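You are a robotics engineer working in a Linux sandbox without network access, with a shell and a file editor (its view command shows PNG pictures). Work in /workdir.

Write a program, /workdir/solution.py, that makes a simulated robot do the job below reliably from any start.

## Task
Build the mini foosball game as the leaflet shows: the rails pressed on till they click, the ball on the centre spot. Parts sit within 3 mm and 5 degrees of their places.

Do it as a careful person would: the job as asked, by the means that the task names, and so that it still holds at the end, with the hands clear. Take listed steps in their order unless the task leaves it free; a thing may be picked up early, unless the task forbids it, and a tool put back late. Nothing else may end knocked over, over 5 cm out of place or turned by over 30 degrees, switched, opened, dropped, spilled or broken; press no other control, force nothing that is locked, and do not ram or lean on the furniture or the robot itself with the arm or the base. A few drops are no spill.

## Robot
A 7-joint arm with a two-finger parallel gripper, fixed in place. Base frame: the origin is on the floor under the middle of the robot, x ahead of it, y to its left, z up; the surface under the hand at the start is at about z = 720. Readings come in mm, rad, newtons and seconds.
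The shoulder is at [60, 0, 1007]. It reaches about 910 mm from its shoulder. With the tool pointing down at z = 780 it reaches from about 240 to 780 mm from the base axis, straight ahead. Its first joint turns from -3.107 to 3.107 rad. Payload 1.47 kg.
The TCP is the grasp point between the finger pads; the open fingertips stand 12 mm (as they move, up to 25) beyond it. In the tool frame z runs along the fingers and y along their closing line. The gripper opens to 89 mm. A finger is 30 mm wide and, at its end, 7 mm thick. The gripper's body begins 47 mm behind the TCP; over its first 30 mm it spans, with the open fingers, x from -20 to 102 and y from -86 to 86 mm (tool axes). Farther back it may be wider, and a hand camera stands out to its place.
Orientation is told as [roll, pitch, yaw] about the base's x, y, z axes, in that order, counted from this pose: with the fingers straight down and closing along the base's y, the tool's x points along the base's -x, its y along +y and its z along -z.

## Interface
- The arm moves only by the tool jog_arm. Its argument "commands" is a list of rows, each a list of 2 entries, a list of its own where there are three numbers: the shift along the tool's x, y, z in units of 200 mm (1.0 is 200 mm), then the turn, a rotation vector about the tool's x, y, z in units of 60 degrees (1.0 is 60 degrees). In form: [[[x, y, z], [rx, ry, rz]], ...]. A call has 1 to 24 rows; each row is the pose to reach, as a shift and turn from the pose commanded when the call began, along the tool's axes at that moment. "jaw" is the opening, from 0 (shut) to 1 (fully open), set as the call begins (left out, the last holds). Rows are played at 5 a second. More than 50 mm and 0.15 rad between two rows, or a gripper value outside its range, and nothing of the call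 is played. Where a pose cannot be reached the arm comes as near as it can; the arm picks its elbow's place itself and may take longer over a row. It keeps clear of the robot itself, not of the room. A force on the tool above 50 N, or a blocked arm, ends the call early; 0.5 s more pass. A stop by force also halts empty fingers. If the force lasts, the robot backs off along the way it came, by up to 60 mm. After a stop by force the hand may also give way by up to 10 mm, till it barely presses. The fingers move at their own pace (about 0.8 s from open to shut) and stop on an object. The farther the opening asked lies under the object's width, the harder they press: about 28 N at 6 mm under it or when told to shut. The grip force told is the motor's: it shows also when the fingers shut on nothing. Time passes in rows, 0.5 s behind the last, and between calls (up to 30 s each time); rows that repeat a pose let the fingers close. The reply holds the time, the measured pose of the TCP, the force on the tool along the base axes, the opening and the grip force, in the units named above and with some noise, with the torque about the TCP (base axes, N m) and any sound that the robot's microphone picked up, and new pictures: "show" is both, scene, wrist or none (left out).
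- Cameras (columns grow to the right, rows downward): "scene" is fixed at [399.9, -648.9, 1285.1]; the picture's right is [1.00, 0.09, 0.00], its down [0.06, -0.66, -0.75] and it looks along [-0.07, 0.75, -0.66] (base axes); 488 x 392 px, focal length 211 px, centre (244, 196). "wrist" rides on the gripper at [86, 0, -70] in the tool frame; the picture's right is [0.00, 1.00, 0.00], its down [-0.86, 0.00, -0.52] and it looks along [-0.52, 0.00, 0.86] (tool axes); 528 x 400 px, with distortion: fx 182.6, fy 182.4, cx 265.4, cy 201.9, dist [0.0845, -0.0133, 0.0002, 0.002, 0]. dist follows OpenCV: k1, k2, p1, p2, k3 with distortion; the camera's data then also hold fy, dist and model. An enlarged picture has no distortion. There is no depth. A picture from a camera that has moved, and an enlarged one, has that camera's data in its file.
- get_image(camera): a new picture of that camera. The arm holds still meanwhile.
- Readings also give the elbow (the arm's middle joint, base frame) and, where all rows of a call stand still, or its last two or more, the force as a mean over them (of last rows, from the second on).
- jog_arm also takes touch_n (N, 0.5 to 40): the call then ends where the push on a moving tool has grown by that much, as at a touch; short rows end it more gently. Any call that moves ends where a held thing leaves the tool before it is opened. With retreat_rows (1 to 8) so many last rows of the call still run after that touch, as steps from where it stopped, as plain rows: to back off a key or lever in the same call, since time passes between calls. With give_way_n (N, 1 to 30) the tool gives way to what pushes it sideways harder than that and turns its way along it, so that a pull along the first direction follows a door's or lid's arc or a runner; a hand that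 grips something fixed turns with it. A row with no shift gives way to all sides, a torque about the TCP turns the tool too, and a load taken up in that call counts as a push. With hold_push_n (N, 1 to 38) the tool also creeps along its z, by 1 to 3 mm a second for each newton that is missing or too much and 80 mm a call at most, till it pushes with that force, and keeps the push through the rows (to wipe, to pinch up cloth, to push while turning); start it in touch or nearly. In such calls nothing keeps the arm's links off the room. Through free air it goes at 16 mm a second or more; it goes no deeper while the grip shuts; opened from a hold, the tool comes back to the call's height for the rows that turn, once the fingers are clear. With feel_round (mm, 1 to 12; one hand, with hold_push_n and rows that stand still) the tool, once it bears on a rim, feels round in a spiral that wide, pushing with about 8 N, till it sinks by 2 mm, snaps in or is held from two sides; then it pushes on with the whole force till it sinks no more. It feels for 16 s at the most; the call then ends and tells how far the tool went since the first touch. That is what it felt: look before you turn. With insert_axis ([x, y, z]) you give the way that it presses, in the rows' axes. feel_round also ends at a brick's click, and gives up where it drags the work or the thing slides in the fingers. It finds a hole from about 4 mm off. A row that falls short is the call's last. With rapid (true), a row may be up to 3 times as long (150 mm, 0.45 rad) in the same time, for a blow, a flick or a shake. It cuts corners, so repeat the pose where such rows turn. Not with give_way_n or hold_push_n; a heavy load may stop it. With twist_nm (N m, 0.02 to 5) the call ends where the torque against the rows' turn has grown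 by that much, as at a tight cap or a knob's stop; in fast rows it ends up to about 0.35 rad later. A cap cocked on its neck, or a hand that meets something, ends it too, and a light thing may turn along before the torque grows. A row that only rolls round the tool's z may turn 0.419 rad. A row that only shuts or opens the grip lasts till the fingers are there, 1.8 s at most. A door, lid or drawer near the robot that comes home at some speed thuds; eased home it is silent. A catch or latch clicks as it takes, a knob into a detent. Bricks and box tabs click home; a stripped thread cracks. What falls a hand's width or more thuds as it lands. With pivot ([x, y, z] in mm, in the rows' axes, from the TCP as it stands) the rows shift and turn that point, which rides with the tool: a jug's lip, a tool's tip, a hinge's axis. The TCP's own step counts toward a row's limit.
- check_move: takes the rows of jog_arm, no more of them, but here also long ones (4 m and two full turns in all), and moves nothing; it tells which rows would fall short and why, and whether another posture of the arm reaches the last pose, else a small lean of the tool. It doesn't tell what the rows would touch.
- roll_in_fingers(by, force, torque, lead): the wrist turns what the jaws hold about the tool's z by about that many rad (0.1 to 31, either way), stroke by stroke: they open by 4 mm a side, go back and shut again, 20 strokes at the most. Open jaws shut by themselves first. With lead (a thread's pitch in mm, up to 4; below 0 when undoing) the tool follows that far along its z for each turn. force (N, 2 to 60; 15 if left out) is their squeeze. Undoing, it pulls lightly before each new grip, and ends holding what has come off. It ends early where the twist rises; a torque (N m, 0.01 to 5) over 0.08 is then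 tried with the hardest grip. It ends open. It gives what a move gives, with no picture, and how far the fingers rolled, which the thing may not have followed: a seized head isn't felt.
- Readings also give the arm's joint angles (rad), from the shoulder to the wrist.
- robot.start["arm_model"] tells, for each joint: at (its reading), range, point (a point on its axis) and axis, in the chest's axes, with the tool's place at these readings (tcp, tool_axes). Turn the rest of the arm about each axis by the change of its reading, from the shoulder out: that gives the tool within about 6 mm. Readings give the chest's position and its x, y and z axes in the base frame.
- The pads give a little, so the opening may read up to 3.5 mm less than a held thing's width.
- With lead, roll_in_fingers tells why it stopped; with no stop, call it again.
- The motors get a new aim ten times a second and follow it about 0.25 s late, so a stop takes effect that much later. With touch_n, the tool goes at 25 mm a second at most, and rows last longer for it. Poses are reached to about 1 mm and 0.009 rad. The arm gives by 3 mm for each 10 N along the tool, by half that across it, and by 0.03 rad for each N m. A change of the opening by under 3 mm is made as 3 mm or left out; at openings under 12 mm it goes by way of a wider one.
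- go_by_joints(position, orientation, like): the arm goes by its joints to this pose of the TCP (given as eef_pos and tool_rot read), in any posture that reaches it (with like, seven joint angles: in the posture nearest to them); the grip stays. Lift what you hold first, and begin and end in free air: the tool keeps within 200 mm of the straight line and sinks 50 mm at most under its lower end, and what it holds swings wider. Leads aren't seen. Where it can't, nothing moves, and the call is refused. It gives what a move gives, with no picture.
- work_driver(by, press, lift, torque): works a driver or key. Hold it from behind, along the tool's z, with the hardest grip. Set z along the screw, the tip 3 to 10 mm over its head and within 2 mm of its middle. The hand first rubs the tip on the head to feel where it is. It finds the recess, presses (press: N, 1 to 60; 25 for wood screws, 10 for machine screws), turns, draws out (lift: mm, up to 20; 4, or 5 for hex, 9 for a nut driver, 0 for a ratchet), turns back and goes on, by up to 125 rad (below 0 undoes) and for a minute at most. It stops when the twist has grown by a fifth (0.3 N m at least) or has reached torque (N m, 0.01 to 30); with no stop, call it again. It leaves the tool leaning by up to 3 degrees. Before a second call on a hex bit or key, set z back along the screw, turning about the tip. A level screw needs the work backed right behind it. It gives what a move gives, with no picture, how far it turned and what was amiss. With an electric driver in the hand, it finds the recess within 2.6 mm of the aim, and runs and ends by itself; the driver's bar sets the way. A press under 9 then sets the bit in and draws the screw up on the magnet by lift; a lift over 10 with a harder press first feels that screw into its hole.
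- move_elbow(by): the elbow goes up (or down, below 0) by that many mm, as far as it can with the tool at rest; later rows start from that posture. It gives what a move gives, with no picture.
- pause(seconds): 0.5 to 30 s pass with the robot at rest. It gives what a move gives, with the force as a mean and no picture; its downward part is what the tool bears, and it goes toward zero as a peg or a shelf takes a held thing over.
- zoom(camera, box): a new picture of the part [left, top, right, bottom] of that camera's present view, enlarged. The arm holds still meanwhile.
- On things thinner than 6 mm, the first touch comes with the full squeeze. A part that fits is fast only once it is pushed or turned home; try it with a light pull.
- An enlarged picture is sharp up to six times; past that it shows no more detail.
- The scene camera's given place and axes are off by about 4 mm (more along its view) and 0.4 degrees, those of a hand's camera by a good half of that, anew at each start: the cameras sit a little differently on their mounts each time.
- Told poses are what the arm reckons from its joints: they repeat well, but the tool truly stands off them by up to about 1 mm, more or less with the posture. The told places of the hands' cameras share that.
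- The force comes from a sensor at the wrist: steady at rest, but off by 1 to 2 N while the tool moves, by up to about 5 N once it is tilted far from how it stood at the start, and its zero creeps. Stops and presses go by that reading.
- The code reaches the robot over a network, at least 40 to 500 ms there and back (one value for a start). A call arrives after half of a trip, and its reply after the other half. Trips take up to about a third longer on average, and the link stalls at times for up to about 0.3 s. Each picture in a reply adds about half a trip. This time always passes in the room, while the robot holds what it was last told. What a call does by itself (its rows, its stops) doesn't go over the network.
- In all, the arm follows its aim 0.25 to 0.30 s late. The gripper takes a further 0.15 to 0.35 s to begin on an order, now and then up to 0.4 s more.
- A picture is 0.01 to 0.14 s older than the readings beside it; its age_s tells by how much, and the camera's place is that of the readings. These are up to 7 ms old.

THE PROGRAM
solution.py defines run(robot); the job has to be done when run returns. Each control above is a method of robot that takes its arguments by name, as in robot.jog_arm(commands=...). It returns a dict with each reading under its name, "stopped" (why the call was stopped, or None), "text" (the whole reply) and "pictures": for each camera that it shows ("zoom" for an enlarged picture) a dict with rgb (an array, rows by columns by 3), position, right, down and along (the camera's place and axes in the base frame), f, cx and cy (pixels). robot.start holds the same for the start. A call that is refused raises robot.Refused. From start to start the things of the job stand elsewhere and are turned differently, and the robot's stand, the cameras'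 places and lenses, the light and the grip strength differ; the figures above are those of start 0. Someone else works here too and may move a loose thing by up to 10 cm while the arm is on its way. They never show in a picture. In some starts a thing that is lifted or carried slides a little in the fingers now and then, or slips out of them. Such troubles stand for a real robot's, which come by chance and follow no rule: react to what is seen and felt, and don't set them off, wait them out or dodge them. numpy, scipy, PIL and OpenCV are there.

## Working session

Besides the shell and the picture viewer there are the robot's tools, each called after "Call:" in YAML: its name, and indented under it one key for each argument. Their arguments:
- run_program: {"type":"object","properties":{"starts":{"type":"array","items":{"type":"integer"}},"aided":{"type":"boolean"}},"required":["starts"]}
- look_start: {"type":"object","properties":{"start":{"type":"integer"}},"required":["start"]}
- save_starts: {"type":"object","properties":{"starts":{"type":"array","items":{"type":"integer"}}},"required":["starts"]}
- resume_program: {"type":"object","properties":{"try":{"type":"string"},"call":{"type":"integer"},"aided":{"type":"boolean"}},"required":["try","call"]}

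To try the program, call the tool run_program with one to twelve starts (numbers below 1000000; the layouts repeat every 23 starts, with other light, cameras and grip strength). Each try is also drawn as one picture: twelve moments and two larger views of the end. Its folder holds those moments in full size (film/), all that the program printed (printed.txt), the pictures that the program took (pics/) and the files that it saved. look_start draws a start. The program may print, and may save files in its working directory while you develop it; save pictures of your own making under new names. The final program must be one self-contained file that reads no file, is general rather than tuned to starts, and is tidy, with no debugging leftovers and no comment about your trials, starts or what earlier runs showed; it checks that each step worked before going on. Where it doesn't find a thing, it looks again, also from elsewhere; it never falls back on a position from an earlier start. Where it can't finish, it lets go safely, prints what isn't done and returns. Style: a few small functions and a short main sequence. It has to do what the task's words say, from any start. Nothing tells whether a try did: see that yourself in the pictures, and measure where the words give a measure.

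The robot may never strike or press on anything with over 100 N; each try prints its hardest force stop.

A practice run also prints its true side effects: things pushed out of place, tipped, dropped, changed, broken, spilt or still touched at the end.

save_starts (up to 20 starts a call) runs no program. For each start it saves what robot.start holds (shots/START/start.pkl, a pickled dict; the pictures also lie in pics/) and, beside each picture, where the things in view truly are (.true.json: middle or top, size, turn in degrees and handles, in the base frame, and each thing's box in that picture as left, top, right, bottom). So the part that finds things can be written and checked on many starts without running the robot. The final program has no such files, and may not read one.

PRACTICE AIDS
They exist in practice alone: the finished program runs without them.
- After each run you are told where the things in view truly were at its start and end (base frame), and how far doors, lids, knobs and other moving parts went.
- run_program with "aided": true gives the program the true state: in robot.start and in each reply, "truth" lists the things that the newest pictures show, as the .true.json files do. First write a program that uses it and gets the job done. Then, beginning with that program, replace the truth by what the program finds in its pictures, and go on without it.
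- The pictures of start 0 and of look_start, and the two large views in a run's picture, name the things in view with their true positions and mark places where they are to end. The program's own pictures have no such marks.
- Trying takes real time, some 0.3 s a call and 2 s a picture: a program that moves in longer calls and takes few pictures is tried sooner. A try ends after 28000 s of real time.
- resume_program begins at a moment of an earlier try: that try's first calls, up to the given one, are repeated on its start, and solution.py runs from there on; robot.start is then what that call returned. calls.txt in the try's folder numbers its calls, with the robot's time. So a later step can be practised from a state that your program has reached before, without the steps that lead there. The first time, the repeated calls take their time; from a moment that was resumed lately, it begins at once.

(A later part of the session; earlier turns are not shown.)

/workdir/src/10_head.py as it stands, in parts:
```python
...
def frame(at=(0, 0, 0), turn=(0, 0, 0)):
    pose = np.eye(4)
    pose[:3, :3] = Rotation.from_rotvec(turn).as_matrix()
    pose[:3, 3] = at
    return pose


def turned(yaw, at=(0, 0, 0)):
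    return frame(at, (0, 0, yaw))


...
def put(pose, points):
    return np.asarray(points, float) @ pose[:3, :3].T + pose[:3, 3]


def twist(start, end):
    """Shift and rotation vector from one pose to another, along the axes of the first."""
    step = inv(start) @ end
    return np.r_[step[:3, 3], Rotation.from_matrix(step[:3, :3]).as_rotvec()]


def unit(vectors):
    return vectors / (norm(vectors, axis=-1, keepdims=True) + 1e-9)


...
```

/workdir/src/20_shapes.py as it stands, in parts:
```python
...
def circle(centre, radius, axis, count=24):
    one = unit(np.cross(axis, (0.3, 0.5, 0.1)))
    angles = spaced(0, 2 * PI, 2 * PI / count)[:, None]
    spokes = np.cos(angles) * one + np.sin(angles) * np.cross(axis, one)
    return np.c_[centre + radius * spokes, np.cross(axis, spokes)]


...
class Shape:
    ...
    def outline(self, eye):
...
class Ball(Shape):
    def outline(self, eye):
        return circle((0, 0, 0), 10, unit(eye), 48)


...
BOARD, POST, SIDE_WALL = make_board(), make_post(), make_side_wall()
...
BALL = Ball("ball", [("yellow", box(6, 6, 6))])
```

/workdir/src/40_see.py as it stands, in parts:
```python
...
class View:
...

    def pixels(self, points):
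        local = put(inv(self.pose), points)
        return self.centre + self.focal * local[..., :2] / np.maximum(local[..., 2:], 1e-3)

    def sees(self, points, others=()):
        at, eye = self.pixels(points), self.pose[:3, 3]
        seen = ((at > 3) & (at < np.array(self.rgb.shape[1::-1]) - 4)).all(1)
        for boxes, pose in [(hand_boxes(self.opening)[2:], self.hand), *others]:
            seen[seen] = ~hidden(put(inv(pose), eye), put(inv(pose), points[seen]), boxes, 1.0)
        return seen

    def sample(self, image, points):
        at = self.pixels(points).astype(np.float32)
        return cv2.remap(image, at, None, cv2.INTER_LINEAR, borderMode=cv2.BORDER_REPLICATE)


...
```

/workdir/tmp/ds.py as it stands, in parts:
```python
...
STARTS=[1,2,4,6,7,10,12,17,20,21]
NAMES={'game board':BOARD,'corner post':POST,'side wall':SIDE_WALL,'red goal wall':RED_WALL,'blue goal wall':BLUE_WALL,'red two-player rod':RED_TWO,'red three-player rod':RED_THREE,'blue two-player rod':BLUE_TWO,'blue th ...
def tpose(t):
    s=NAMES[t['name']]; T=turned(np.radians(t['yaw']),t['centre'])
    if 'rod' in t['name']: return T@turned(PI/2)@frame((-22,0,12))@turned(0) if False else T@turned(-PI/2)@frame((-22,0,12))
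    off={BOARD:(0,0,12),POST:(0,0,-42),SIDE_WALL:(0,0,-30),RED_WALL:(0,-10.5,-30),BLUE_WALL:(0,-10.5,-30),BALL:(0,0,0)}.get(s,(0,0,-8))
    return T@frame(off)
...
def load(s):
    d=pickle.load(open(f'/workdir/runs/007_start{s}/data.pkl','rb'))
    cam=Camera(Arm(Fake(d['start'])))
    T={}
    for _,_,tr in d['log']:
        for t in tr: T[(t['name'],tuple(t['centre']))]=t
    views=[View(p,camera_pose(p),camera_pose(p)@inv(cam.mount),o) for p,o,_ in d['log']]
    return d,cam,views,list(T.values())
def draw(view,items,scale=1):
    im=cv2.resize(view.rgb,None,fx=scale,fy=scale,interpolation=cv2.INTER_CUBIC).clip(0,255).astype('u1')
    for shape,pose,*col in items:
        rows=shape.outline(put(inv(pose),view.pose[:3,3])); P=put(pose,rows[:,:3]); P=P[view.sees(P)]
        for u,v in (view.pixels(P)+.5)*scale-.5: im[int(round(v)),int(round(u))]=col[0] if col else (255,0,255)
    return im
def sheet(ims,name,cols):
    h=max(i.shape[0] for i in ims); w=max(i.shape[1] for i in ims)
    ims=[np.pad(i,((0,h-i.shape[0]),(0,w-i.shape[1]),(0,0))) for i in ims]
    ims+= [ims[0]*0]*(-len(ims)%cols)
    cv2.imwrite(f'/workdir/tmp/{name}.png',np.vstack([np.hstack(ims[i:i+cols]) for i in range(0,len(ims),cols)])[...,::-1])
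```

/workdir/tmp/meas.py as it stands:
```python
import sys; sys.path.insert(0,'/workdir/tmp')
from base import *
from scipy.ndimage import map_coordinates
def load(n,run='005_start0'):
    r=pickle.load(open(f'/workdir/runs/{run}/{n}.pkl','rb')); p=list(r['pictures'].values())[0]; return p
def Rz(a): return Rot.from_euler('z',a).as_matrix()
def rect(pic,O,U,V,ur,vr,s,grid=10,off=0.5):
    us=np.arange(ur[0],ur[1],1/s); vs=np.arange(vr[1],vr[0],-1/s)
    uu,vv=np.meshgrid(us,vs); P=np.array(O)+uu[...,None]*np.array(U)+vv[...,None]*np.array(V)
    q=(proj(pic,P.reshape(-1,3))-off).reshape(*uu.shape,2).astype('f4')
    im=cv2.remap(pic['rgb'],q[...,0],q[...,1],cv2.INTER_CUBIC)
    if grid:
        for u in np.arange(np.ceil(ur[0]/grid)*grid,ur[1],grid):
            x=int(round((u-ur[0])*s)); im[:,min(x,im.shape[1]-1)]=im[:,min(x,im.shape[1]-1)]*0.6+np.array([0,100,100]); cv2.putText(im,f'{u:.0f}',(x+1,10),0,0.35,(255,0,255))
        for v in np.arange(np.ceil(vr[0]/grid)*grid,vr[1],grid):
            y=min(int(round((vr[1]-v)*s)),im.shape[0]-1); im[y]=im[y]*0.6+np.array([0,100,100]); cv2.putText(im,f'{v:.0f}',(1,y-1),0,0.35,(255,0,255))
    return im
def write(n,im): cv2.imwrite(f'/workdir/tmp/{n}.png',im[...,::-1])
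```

```bash
cd /workdir && cat tmp/calib0.py; cat tmp/mont.py; cat tmp/truth.py; nproc; python3 -c "import cv2, scipy, numpy; print(cv2.__version__, scipy.__version__, numpy.__version__)"; ls runs
```

```text
import sys; sys.path.insert(0,'/workdir/tmp')
from meas import *
from scipy.optimize import least_squares
from scipy.ndimage import gaussian_filter1d
names=['c0_0','c1_0','c1_1','c2_0','c2_1','c3_0','c4_0','c5_0','c5_1','c6_0','c6_1']
pics=[load(n) for n in names]
def corr(p,d,fs=0):
    q=dict(p); A=np.c_[p['right'],p['down'],p['along']]
    A=Rot.from_matrix(A).as_matrix()
    q['position']=p['position']+A@d[:3]; A=A@Rot.from_rotvec(d[3:6]).as_matrix()
    q['right'],q['down'],q['along']=A.T; q['f']=p['f']*(1+fs); return q
G0=dict(lx=132.3,ly=80.7,gx=105.5,gy=32.8,cr=22.7,bx=172,by=105,sx=147,sy=87,sh=12.3,lz=0.)
def feats(G):
    F=[]
    def seg(a,b,kind,z=0):
        a=np.array([*a,z],float);b=np.array([*b,z],float)
        n=F_n.setdefault(len(F),max(3,int(np.linalg.norm(b-a)/3)))
        t=(np.arange(n)+.5)/n; F.append((a+t[:,None]*(b-a),np.tile((b-a)/np.linalg.norm(b-a),(n,1)),np.full(n,kind)))
    z=G['lz']
    for s in(1,-1):
        seg((-128,s*G['ly']),(-5,s*G['ly']),0,z);seg((128,s*G['ly']),(5,s*G['ly']),0,z)
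        seg((s*G['lx'],-70),(s*G['lx'],-37),0,z);seg((s*G['lx'],70),(s*G['lx'],37),0,z)
        seg((0,s*27),(0,s*76),0,z)
        seg((s*G['gx'],-29),(s*G['gx'],29),0,z)
        seg((-168,s*G['by']),(168,s*G['by']),1); seg((s*G['bx'],-100),(s*G['bx'],100),1)
        for t in(1,-1):
            seg((s*109,t*G['gy']),(s*128,t*G['gy']),0,z)
            for e in (1,-1):
                seg((s*G['sx']+e*G['sh'],t*87-10),(s*G['sx']+e*G['sh'],t*87+10),1)
                seg((s*147-10,t*G['sy']+e*G['sh']),(s*147+10,t*G['sy']+e*G['sh']),1)
    a=np.radians(np.r_[-75:76:10,105:256:10]); F.append((np.c_[G['cr']*np.cos(a),G['cr']*np.sin(a),z+0*a],np.c_[-np.sin(a),np.cos(a),0*a],np.zeros(len(a))))
    return [np.concatenate(x) for x in zip(*F)]
F_n={}
keys=[k for k in G0 if k not in('bx',)]
def unpack(x):
    G=dict(G0); G.update(zip(keys,x[13:])); return x[:6],x[6:10],x[10],x[11:13],G
def pr(p,x,P):
    d,b,fs,off,G=unpack(x)
    return proj(corr(p,d,fs),P@Rz(b[3]).T+b[:3])-off
x=np.r_[np.zeros(6),551,156,744,np.radians(-83),0,.5,.5,[G0[k] for k in keys]]
if __name__=='__main__':
  for it,rng in enumerate([7,5,2.5,1.5,1.2,1.2]):
    P,T,K=feats(unpack(x)[4]); obs=[]
    for p in pics:
        u=pr(p,x,P); t=pr(p,x,P+T*.1)-u; t/=np.linalg.norm(t,axis=1)[:,None]; n=np.c_[-t[:,1],t[:,0]]
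        N=np.cross(T,[0,0,1]); sc=np.abs(((pr(p,x,P+N)-u)*n).sum(1))
        s=np.linspace(-1,1,81)*(rng+2); S=s[None]*sc[:,None]
        im=p['rgb'].astype('f4'); prof=0
        for k in(-1,0,1):
            q=(u+k*t)[:,None]+S[...,None]*n[:,None]
            prof=prof+cv2.remap(im,q[...,0].astype('f4'),q[...,1].astype('f4'),cv2.INTER_CUBIC)/3
        ds=s[1]-s[0]
        ridge=-gaussian_filter1d(prof.min(2),.9/ds,axis=1,order=2)/ds**2
        edge=np.linalg.norm(gaussian_filter1d(prof,.5/ds,axis=1,order=1),axis=2)/ds
        r=np.where(K[:,None]==0,ridge,edge*(it>1)); r[:,np.abs(s)>rng]=0
        j=r.argmax(1).clip(1,79); i=np.arange(len(j)); a,b,c=r[i,j-1],r[i,j],r[i,j+1]
        o=(s[j]+ds*.5*(a-c)/(a-2*b+c-1e-9))*sc
        ok=(b>15)&(a>0)&(c>0)&(u[:,0]>8)&(u[:,0]<520)&(u[:,1]>8)&(u[:,1]<300)
        obs.append((ok,(u+o[:,None]*n)[ok],n[ok],sc[ok]))
    free=np.arange(len(x)) if it>2 else np.arange(10)
    free=np.array([f for f in free if f not in (11,12) or 'off' in sys.argv])
    free=np.array([f for f in free if f!=10 or 'fs' in sys.argv])
    def res(y,split=False):
        z=x.copy(); z[free]=y; P=feats(unpack(z)[4])[0]
        r=[((pr(p,z,P[ok])-u)*n).sum(1)/sc for p,(ok,u,n,sc) in zip(pics,obs)]
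        return r if split else np.concatenate(r)
    sol=least_squares(res,x[free],loss='soft_l1',f_scale=.2,x_scale='jac'); x[free]=sol.x
    print(it,np.round([np.median(np.abs(r)) for r in res(sol.x,True)],2))
  d,b,fs,off,G=unpack(x); print(d[:3].round(2),np.degrees(d[3:]).round(3),b[:3].round(2),np.degrees(b[3]),fs,off,{k:round(float(v),2) for k,v in G.items()})
  np.save('/workdir/tmp/cal0.npy',x)
import sys
from PIL import Image
def mont(files,out,cols,scale=1):
    ims=[Image.open(f).convert('RGB') for f in files]
    w=max(i.width for i in ims);h=max(i.height for i in ims)
    rows=(len(ims)+cols-1)//cols
    M=Image.new('RGB',(int(w*scale)*cols,int(h*scale)*rows))
    for k,i in enumerate(ims):
        M.paste(i.resize((int(i.width*scale),int(i.height*scale)),Image.LANCZOS),((k%cols)*int(w*scale),(k//cols)*int(h*scale)))
    M.save(out)
if __name__=='__main__':
    mont(sys.argv[4:],sys.argv[1],int(sys.argv[2]),float(sys.argv[3]))
import json,pickle
for s in range(23):
    d=pickle.load(open(f'shots/{s}/start.pkl','rb'))
    T={}
    for c in ('scene','wrist'):
        for t in json.load(open(f'shots/{s}/pics/000_{c}.true.json'))['things']:
            T[(t['name'],tuple(t['centre']))]=t
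    print('==',s,d['eef_pos'],d['tool_rot'],d['chest position'],'J',d['joint angles'],'scene',d['pictures']['scene']['position'],d['pictures']['scene']['f'],'wf',d['pictures']['wrist']['f'],d['pictures']['wrist']['rgb'].shape)
    print('  ','; '.join(f"{t['name'].replace('-player rod','').replace(' goal wall','G').replace('corner post','P').replace('side wall','SW').replace(' rail','R')} {[int(x) for x in t['centre']]} {int(t['yaw'])}"+(f" tilt{t['tilt']}" if t['tilt'] else '') for t in T.values()))
2
4.12.0 1.16.1 2.3.5
003_start0
004_start0
005_start0
006_start0
006_start12
006_start3
007_start1
007_start10
007_start12
007_start17
007_start2
007_start20
007_start21
007_start4
007_start6
007_start7
```

View /workdir/start0/pics/000_scene.png

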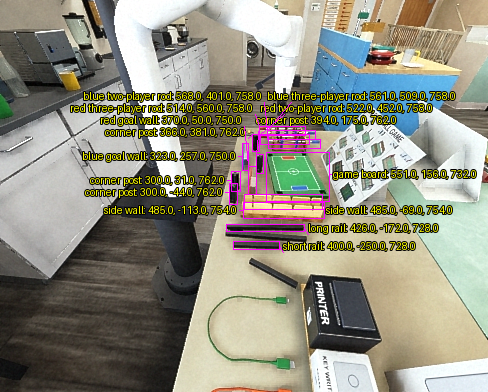

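```bash
cd /workdir && cat > tmp/v1.py <<'EOF'
import sys; sys.path.insert(0,'/workdir/tmp')
from ds import *
s=int(sys.argv[1])
d,cam,views,T=load(s)
items=[(NAMES[t['name']],tpose(t)) for t in T if t['name'] in NAMES]
print([ (t['name'],t['centre'],t['yaw']) for t in T if t['name'] not in NAMES])
sheet([draw(views[i],items) for i in (0,2,5,6,7,8,9,10,14)],'o',3)
EOF
python3 tmp/v1.py 7
```

```text
[]
```

View /workdir/tmp/o.png

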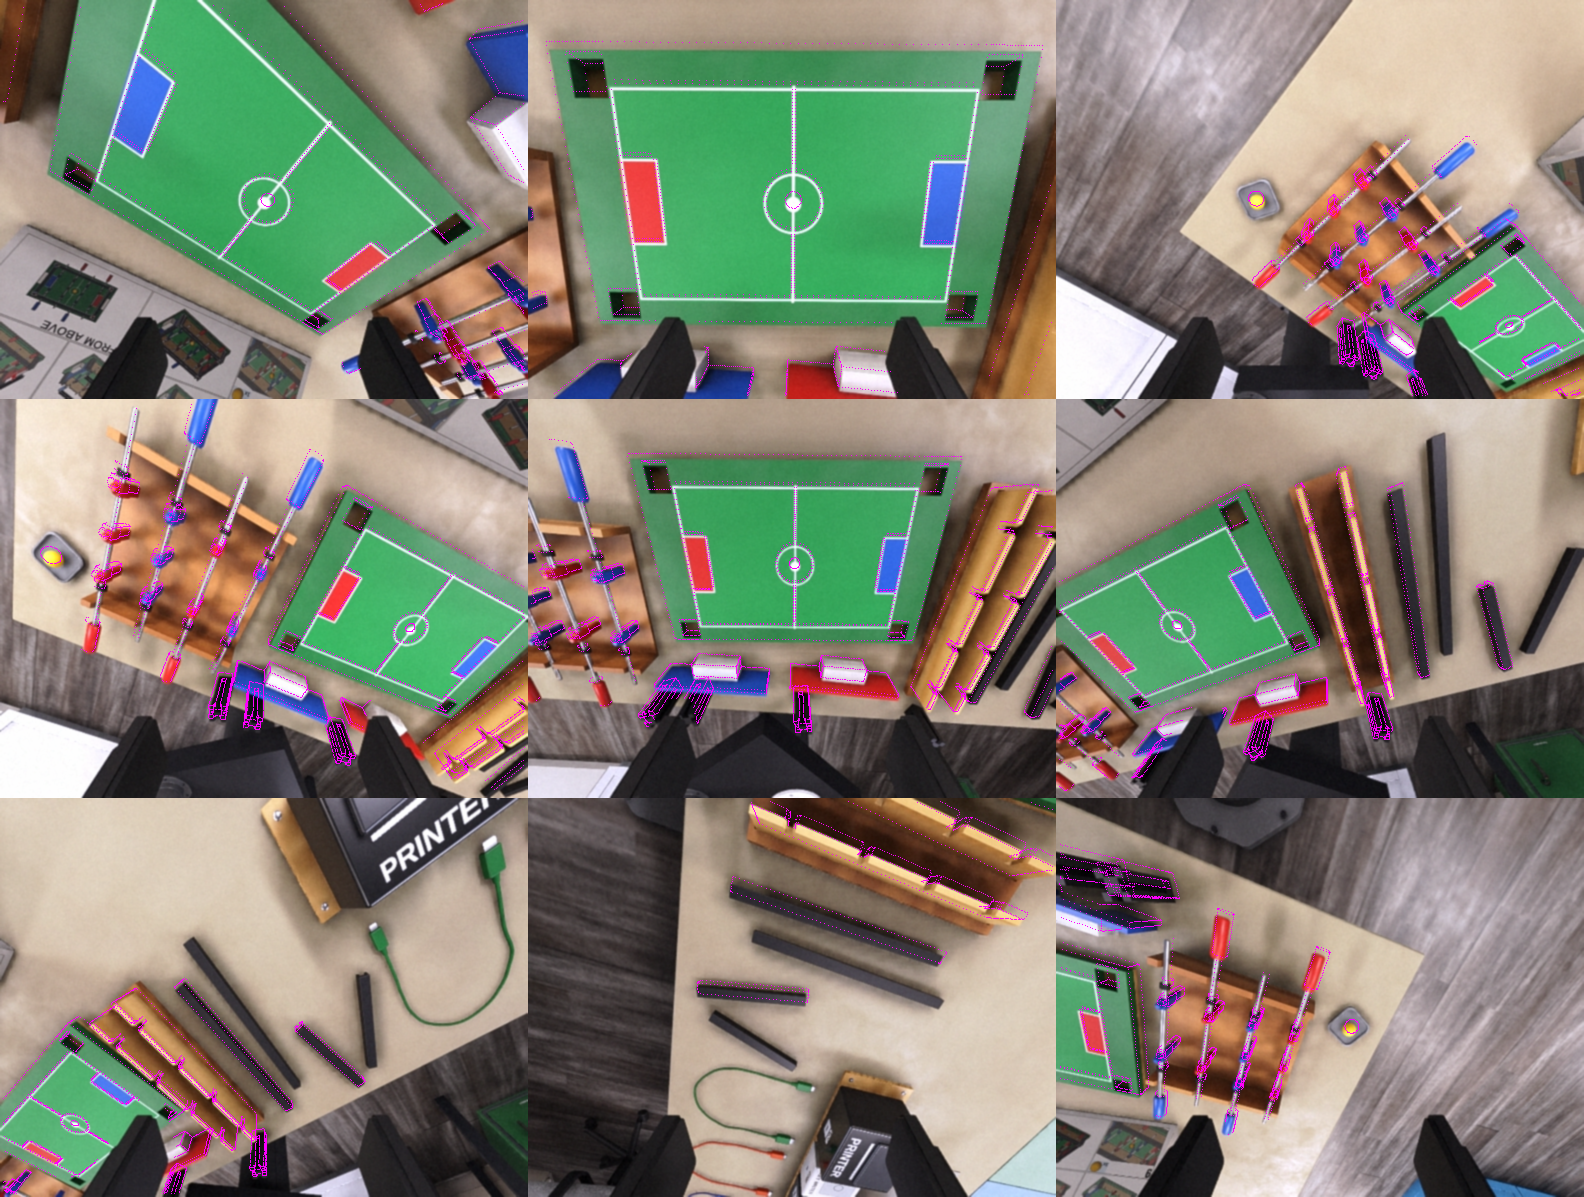

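```bash
cd /workdir && cat > tmp/v2.py <<'EOF'
import sys; sys.path.insert(0,'/workdir/tmp')
from ds import *
ims=[]
for s in STARTS:
    d,cam,views,T=load(s)
    ims+= [cv2.resize(draw(views[i],[]),None,fx=.7,fy=.7,interpolation=cv2.INTER_AREA) for i in (11,13)]
sheet(ims,'o',4)
EOF
python3 tmp/v2.py
```

```text
(no output)
```

View /workdir/tmp/o.png

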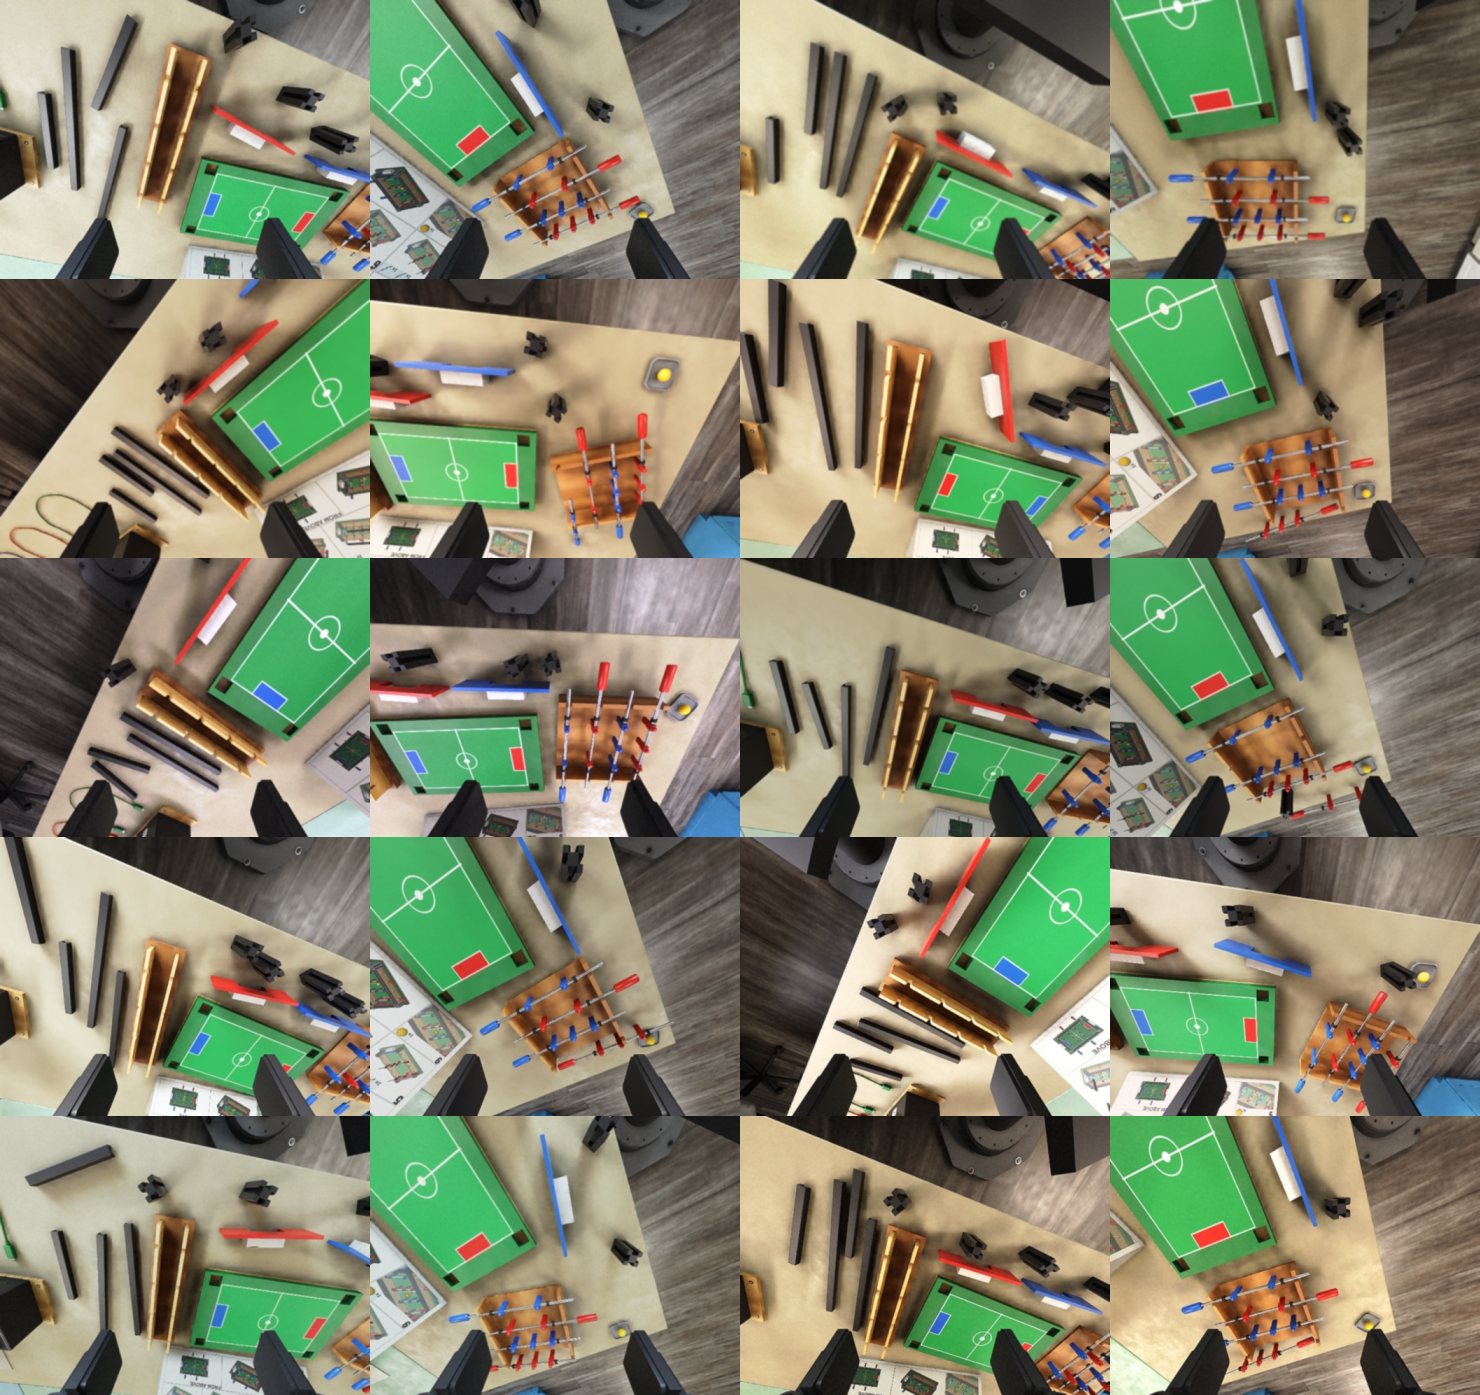

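```bash
cd /workdir && cat > src/45_fit.py <<'EOF'
# ---------------------------------------------------------------- measuring by edges

def edges_near(view, shape, pose, reach, others):
    """The outline's points in view, the way across them, and the picture's edges along that way."""
    eye = view.pose[:3, 3]
    rows = shape.outline(put(inv(pose), eye))
    points, along = put(pose, rows[:, :3]), rows[:, 3:] @ pose[:3, :3].T
    across = np.cross(along, unit(points - eye))
    keep = (norm(across, axis=1) > 0.3) & view.sees(points, others)
    if keep.sum() < 8:
        return None
    points, along, across = points[keep], along[keep], unit(across[keep])
    pixel = np.median(view.local(points)[:, 2]) / view.focal
    count = int(np.max(reach) / (0.7 * pixel)) + 6
    offsets = np.arange(-count, count + 1) * 0.7 * pixel
    lines = points[:, None] + offsets[:, None] * across[:, None]
    profile = sum(view.sample(view.rgb, lines + k * pixel * along[:, None]) for k in (-1.5, 0, 1.5)) / 3
    slope = norm(np.sqrt(profile[:, 2:] + 20) - np.sqrt(profile[:, :-2] + 20), axis=2)
    before, here, after = slope[:, :-2], slope[:, 1:-1], slope[:, 2:]
    peaks = np.where((here > before) & (here >= after), here, 0)
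    where = offsets[2:-2] + 0.35 * pixel * (before - after) / np.minimum(before - 2 * here + after, -1e-6)
    best = np.argsort(-peaks, axis=1)[:, :6]
    strength = np.take_along_axis(peaks, best, 1) ** 2
    return (points, across, np.take_along_axis(where, best, 1), strength / (strength + 0.4),
            np.full(len(points), pixel))


def nearest_edge(where, weights, expected, blur):
    """For each outline point, the edge that suits it best, and how well."""
    match = weights * np.exp(-0.5 * ((where - expected[..., None]) / blur[:, None]) ** 2)
    return where[np.arange(len(where)), match.argmax(-1)], match.max(-1)


def fit(shape, pose, views, spread, axes=None, others=()):
    """Moves the pose onto the edges in the views; returns it and the share of its outline that is seen.

    spread: how far off the pose may be, along and about the given axes (by default its own).
    """
    axes, spread = (pose if axes is None else axes), np.array(spread, float)
    start, moved, support = pose, np.zeros(6), 0.0
    reach = spread[:3].max() + spread[3:].max() * np.abs(shape.boxes).max()
    for stage, share in enumerate((1, 0.25, 0.06)):
        found = [edges_near(view, shape, pose, reach * share + 0.5, others) for view in views]
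        if not any(found):
            return start, 0.0
        points, across, where, weights, pixel = map(np.concatenate, zip(*filter(None, found)))
        across = across @ axes[:3, :3]
        lever = np.c_[across, np.cross(put(inv(axes), points), across)] * spread
        step = np.zeros(6)
        for scale in (1, 0.3) if stage == 0 else ():
            some = slice(None, None, len(points) // 300 + 1)
            trials = step + scale * GUESSES
            blur = np.maximum(0.1 * scale * norm(lever[some], axis=1), 0.7 * pixel[some])
            score = nearest_edge(where[some], weights[some], trials @ lever[some].T, blur)[1].mean(1)
            step = trials[(score - 0.01 * (trials ** 2).sum(1)).argmax()]
        for widths in (1.5, 1.0, 0.7, 0.7):
            edge, match = nearest_edge(where, weights, lever @ step, widths * pixel + 0.1)
            trust = lever.T * match / (pixel + 0.2) ** 2 * min(1, 100 / len(match))
            step = np.linalg.solve(trust @ lever + np.eye(6), trust @ edge - moved)
        moved += step
        pose = axes @ frame(*(moved * spread).reshape(2, 3)) @ inv(axes) @ start
        support = match.mean()
    return pose, support


GUESSES = np.vstack([np.zeros(6), np.random.default_rng(0).uniform(-1, 1, (1500, 6))])
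EOF
python3 - <<'EOF'
import re
p='/workdir/src/40_see.py'; s=open(p).read()
s=s.replace('''    def pixels(self, points):
        local = put(inv(self.pose), points)
''','''    def local(self, points):
        return put(inv(self.pose), points)

    def pixels(self, points):
        local = self.local(points)
''')
open(p,'w').write(s)
EOF
cat > tmp/t1.py <<'EOF'
import sys,time; sys.path.insert(0,'/workdir/tmp')
from ds import *
from scipy.optimize import least_squares
rng=np.random.default_rng(1)
def calibrate(views,board):
    seen=[]
    P=BOARD.edges[::10,:3]
    for v in views:
        p,q=fit(BOARD,board,[v],(10,10,0,0,0,.05))
        p,q=fit(BOARD,p,[v],(1,1,4,.01,.01,.005))
        ok=v.sees(put(p,P)); seen.append((v,P[ok],v.pixels(put(p,P[ok])))); print('  ',round(q,2),end='')
    def res(x):
        r=[(v.pixels(put(v.pose@inv(frame(x[:3],x[3:6]))@inv(v.pose)@board@frame(x[6:9],(0,0,x[9])),p))-u).ravel()*.3 for v,p,u in seen]
        return np.concatenate([*r,x[:3]/3,x[3:6]/.007,[x[8]/.5]])
    s=least_squares(res,np.zeros(10),x_scale='jac'); x=s.x
    print(' cam',x[:3].round(2),np.degrees(x[3:6]).round(2),'z',x[8].round(2),'rms px',(np.sqrt((s.fun[:-7]**2).mean())/.3).round(2))
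    return frame(x[:3],x[3:6]),board@frame(x[6:9],(0,0,x[9]))
if __name__=='__main__':
  cal={}
  for s in STARTS:
    d,cam,views,T=load(s)
    b=tpose([t for t in T if t['name']=='game board'][0]); t0=time.time()
    X,B=calibrate(views[:5],b@turned(rng.uniform(-.03,.03),(*rng.uniform(-5,5,2),0)))
    print(s,twist(b,B)[:3].round(2),np.degrees(twist(b,B)[5]).round(2),round(time.time()-t0,1)); cal[s]=X,B
  pickle.dump(cal,open('/workdir/tmp/cal.pkl','wb'))
EOF
python3 tmp/t1.py
```

```text
   0.88   0.86   0.9   0.87   0.87 cam [-0.49  0.28  2.78] [ 0.06 -0.05 -0.08] z 0.2 rms px 0.13
1 [-0.17 -1.11  0.2 ] 0.3 1.1
   0.73   0.71   0.8   0.64   0.71 cam [ 1.06 -0.08  2.94] [-0.07 -0.01  0.1 ] z 0.09 rms px 0.19
2 [-0.22  0.68  0.09] 0.08 1.1
   0.77   0.61   0.69   0.75   0.79 cam [-2.47 -2.69  5.52] [0.03 0.16 0.1 ] z -0.3 rms px 0.39
4 [ 0.97 -0.44 -0.3 ] 0.3 1.1
   0.84   0.84   0.9   0.79   0.84 cam [ 0.88 -1.34  4.98] [ 0.06  0.09 -0.06] z 0.29 rms px 0.17
6 [ 0.75 -1.24  0.29] 0.54 1.1
   0.87   0.85   0.89   0.81   0.87 cam [ 2.46 -3.   -0.91] [ 0.17 -0.15 -0.01] z -0.45 rms px 0.19
7 [ 2.02  0.2  -0.45] 0.05 1.1
   0.89   0.87   0.91   0.83   0.87 cam [ 1.28 -1.83 -3.39] [-0.09  0.23 -0.04] z 0.02 rms px 0.17
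10 [-0.3  -0.84  0.02] -0.39 1.1
   0.9   0.89   0.92   0.9   0.89 cam [1.27 0.1  1.31] [-0.06 -0.13 -0.01] z -0.08 rms px 0.15
12 [ 0.76  0.98 -0.08] -0.28 1.2
   0.89   0.9   0.91   0.87   0.91 cam [ 2.22 -0.33  0.22] [-0.15 -0.01  0.07] z 0.01 rms px 0.14
17 [ 1.79 -0.    0.01] 0.0 1.2
   0.88   0.86   0.89   0.83   0.86 cam [-0.24  1.05 -2.08] [-0.15 -0.25 -0.03] z -0.22 rms px 0.19
20 [-0.45 -0.41 -0.22] -0.47 1.2
   0.92   0.91   0.93   0.88   0.91 cam [ 1.24  1.93 -1.89] [ 0.13 -0.05  0.06] z 0.51 rms px 0.21
21 [-1.86  0.99  0.51] -0.01 1.2
```

```bash
cd /workdir && cat > tmp/t2.py <<'EOF'
import sys,time; sys.path.insert(0,'/workdir/tmp')
from ds import *
import matplotlib; matplotlib.use('Agg')
import matplotlib.pyplot as plt
cal=pickle.load(open('/workdir/tmp/cal.pkl','rb'))
fig,ax=plt.subplots(2,2,figsize=(15,11))
col=dict(black='k',red='r',blue='b',wood='orange',green='g',yellow='y',white='c',table='m')
poses={}
for s in STARTS:
    d,cam,views,T=load(s); X,B=cal[s]
    for v in views: v.pose=v.pose@X
    items=[]
    for t in T:
        sh=NAMES[t['name']]; p0=tpose(t)
        if t['tilt']: continue
        p,q=fit(sh,p0,views[5:15],(4,4,0,0,0,.04)); items.append((sh,p))
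        if s in(2,7,4): print(s,t['name'],twist(p0,p)[:2].round(1),np.degrees(twist(p0,p)[5]).round(1),round(q,2))
    poses[s]=[(sh.name,p) for sh,p in items]
    spot=np.median([v.sample(v.rgb,put(B,[[(0,0,.6)]]))[0,0] for v in views[:5]],0)
    tab=np.median(np.vstack([v.rgb[40:300:10,::10].reshape(-1,3) for v in views[5:15]]),0)
    print(s,'spot',spot.round(),'median',tab.round())
    for v in views[5:15]:
        hsv=cv2.cvtColor(v.rgb/spot.astype('f4'),cv2.COLOR_RGB2HSV); ref=np.percentile(hsv[:300,:,2],70)
        for sh,p in items:
            oth=[(o.boxes,q) for o,q in items if q is not p and o is not BOARD]
            for c,b in sh.solids:
                if not c or (b[1]-b[0]).min()<5: continue
                P=put(p,[b.mean(0)]); 
                if not v.sees(P,oth)[0] or np.random.rand()>(.3 if sh is not BALL else 1): continue
                h,sa,va=v.sample(hsv,P[None])[0,0]; h=(h+30)%360-30
                ax[0,0].plot(h,sa,'.',c=col[c],ms=3); ax[0,1].plot(sa,va/ref,'.',c=col[c],ms=3)
                if c in('wood','yellow','red'): ax[1,0].plot(h,sa,'.',c=col[c],ms=3)
        P=put(B,[(x,y,-24) for x in(-450,-400,-350,-180,0,180,350,400,450) for y in(-190,-115,115)]); P=P[v.sees(P,[(o.boxes,q) for o,q in items])]
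        if len(P):
          for h,sa,va in v.sample(hsv,P[None])[0]:
            ax[1,0].plot(h,sa,'.',c='m',ms=2); ax[1,1].plot(sa,va/ref,'.',c='m',ms=2)
ax[1,0].set_xlim(-30,80); plt.tight_layout(); plt.savefig('/workdir/tmp/o.png',dpi=80)
pickle.dump(poses,open('/workdir/tmp/poses.pkl','wb'))
EOF
python3 tmp/t2.py
```

```text
Traceback (most recent call last):
  File "/workdir/tmp/t2.py", line 3, in <module>
    import matplotlib; matplotlib.use('Agg')
    ^^^^^^^^^^^^^^^^^
ModuleNotFoundError: No module named 'matplotlib'
```

View /workdir/tmp/o.png

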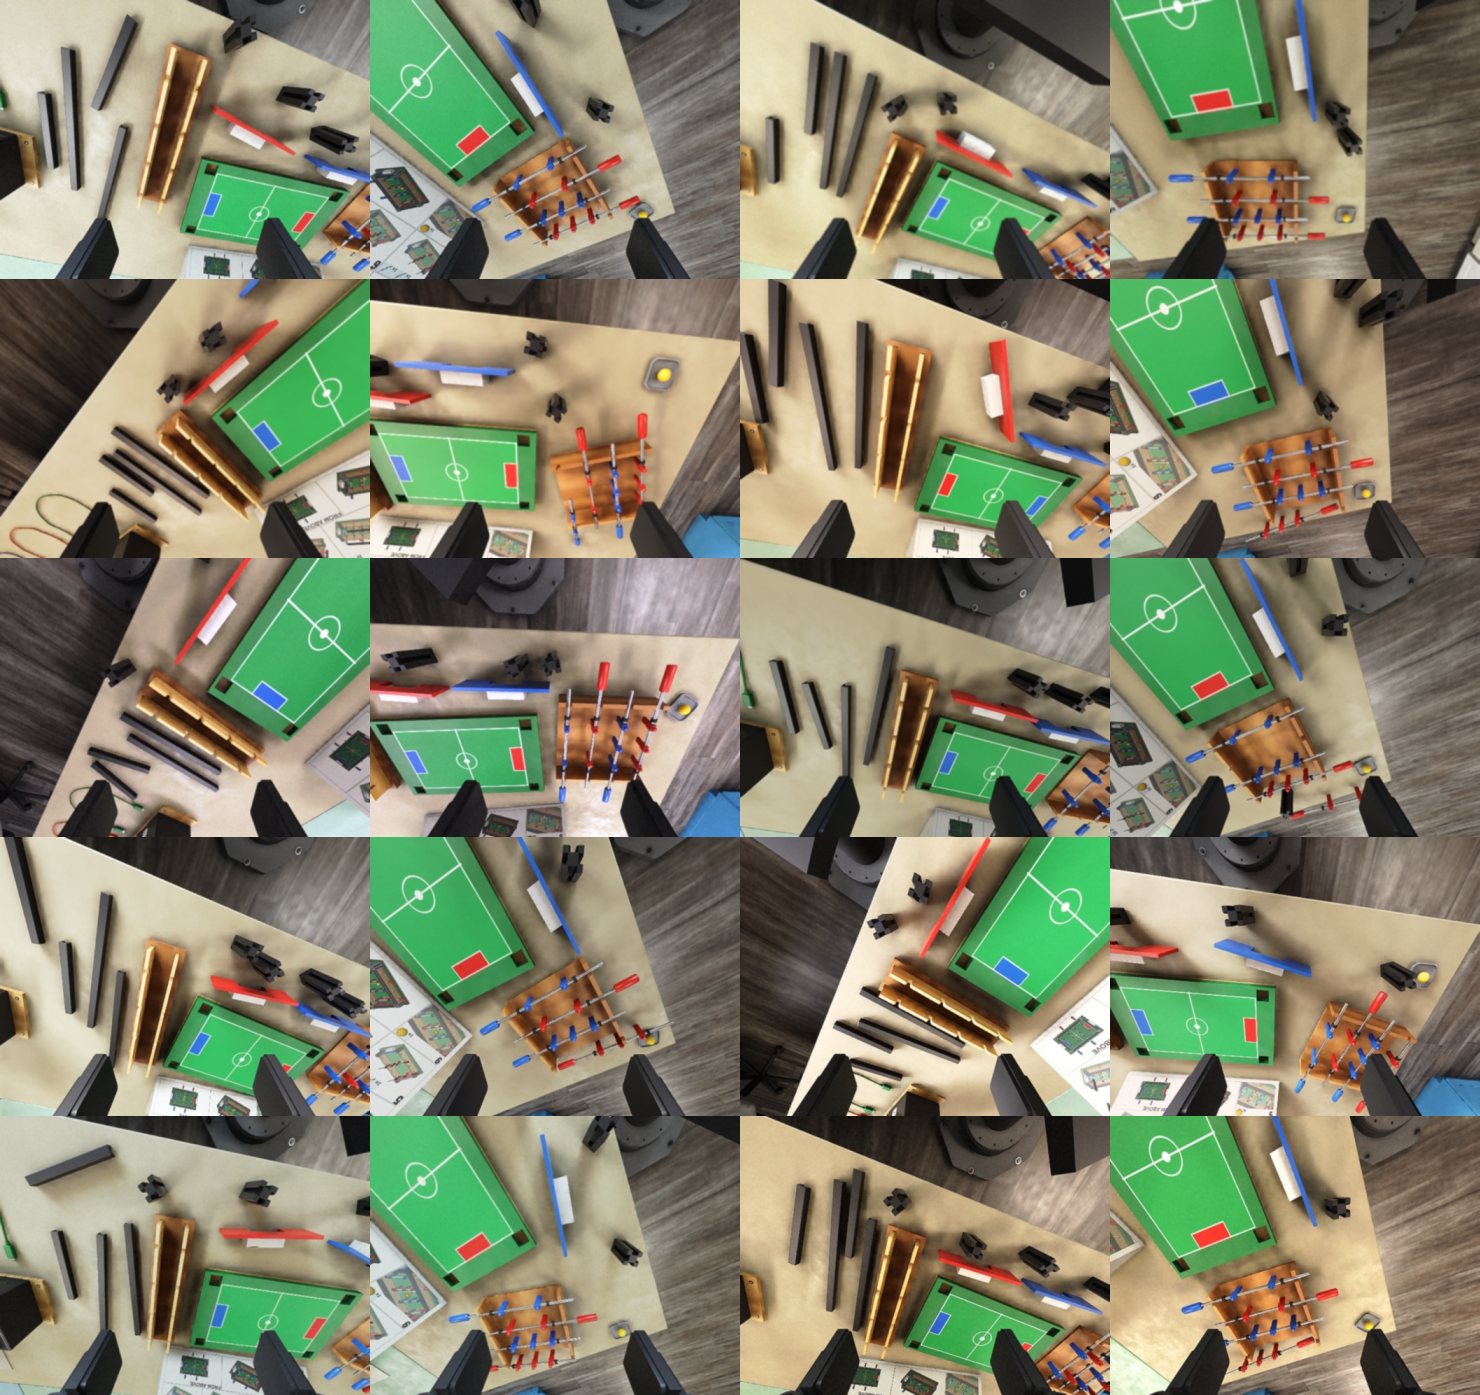

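```bash
cd /workdir && cat >> tmp/ds.py <<'EOF'
class Ax:
    C=dict(k=(0,0,0),r=(255,0,0),b=(0,0,255),orange=(255,140,0),g=(0,160,0),y=(200,200,0),c=(0,200,200),m=(255,0,255))
    def __init__(s,xr,yr,xt,yt,w=500,h=340):
        s.im=np.full((h,w,3),255,'u1'); s.xr,s.yr,s.w,s.h=xr,yr,w,h
        for x in np.arange(xr[0],xr[1],xt): u=s.at(x,yr[0])[0]; s.im[:,u]=220; cv2.putText(s.im,f'{x:.3g}',(u,h-3),0,.35,(0,0,0))
        for y in np.arange(yr[0]+yt,yr[1],yt): v=s.at(xr[0],y)[1]; s.im[v]=220; cv2.putText(s.im,f'{y:.3g}',(2,v),0,.35,(0,0,0))
    def at(s,x,y): return int((x-s.xr[0])/(s.xr[1]-s.xr[0])*(s.w-1)),int((s.yr[1]-y)/(s.yr[1]-s.yr[0])*(s.h-1))
    def plot(s,x,y,m='.',c='k',ms=3): cv2.circle(s.im,s.at(x,y),1 if ms>2 else 0,s.C[c],-1)
EOF
python3 - <<'EOF'
s=open('/workdir/tmp/t2.py').read()
s=s.replace("import matplotlib; matplotlib.use('Agg')\nimport matplotlib.pyplot as plt\n","")
s=s.replace("fig,ax=plt.subplots(2,2,figsize=(15,11))","ax={(0,0):Ax((-30,330),(0,1),30,.1),(0,1):Ax((0,1),(0,1.5),.1,.2),(1,0):Ax((-30,80),(0,1),10,.1),(1,1):Ax((0,1),(0,1.5),.1,.2)}")
s=s.replace("ax[1,0].set_xlim(-30,80); plt.tight_layout(); plt.savefig('/workdir/tmp/o.png',dpi=80)","sheet([a.im for a in ax.values()],'o',2)")
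s=s.replace("if s in(2,7,4)","if s in(2,7)")
open('/workdir/tmp/t2.py','w').write(s)
EOF
python3 tmp/t2.py
```

```text
1 spot [253. 252. 253.] median [146. 156. 119.]
2 game board [-0.1  0.7] 0.1 0.58
2 corner post [0.4 0.4] 0.5 0.46
2 corner post [-0.1 -0.2] 1.3 0.46
2 corner post [-0.8  0.3] 0.1 0.53
2 corner post [ 0.3 -0.5] 0.6 0.49
2 side wall [ 0.8 -0.4] -0.2 0.54
2 red goal wall [0.8 0.3] 0.5 0.54
2 side wall [0.3 0.1] -0.2 0.52
2 blue goal wall [-0.4 -0.3] -0.0 0.6
2 red two-player rod [0.8 0.2] -0.3 0.5
2 blue three-player rod [0.2 0.3] -0.3 0.52
2 red three-player rod [ 0.4 -0.3] -0.4 0.49
2 blue two-player rod [0.9 0.2] -0.3 0.51
2 small ball [-0.4 -0.6] -0.0 0.81
2 long rail [-0.4  0.4] 0.5 0.68
2 short rail [0.5 0.1] -0.1 0.69
2 spot [252. 251. 254.] median [138. 143.  98.]
4 spot [254. 254. 255.] median [151. 147. 102.]
6 spot [254. 254. 250.] median [151. 148. 102.]
7 game board [2.2 0.3] -0.1 0.69
7 corner post [2.1 0.1] -0.9 0.48
7 corner post [ 2.4 -0.2] -1.8 0.58
7 corner post [ 2.4 -0.1] -1.0 0.57
7 corner post [-1.8 -0.3] -0.3 0.57
7 side wall [ 0.3 -2. ] 0.1 0.61
7 red goal wall [2.5 0.5] -0.4 0.67
7 side wall [ 0.  -2.5] 0.0 0.6
7 blue goal wall [1.8 0.7] -0.4 0.66
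7 red two-player rod [-0.3  2.2] 0.1 0.53
7 blue three-player rod [ 1.4 -2.5] -0.0 0.57
7 red three-player rod [-1.1  2.2] 0.1 0.55
7 blue two-player rod [ 1.7 -2.4] 0.0 0.57
7 small ball [1. 2.] 0.0 0.84
7 long rail [-0.5 -1.9] 0.4 0.72
7 short rail [-0.6 -2.3] -0.4 0.71
7 spot [254. 254. 254.] median [143. 142. 111.]
10 spot [253. 251. 247.] median [133. 137.  98.]
12 spot [238. 241. 242.] median [139. 147. 112.]
17 spot [254. 246. 240.] median [138. 142. 107.]
20 spot [225. 224. 222.] median [143. 153. 113.]
21 spot [254. 254. 255.] median [153. 148.  99.]
```

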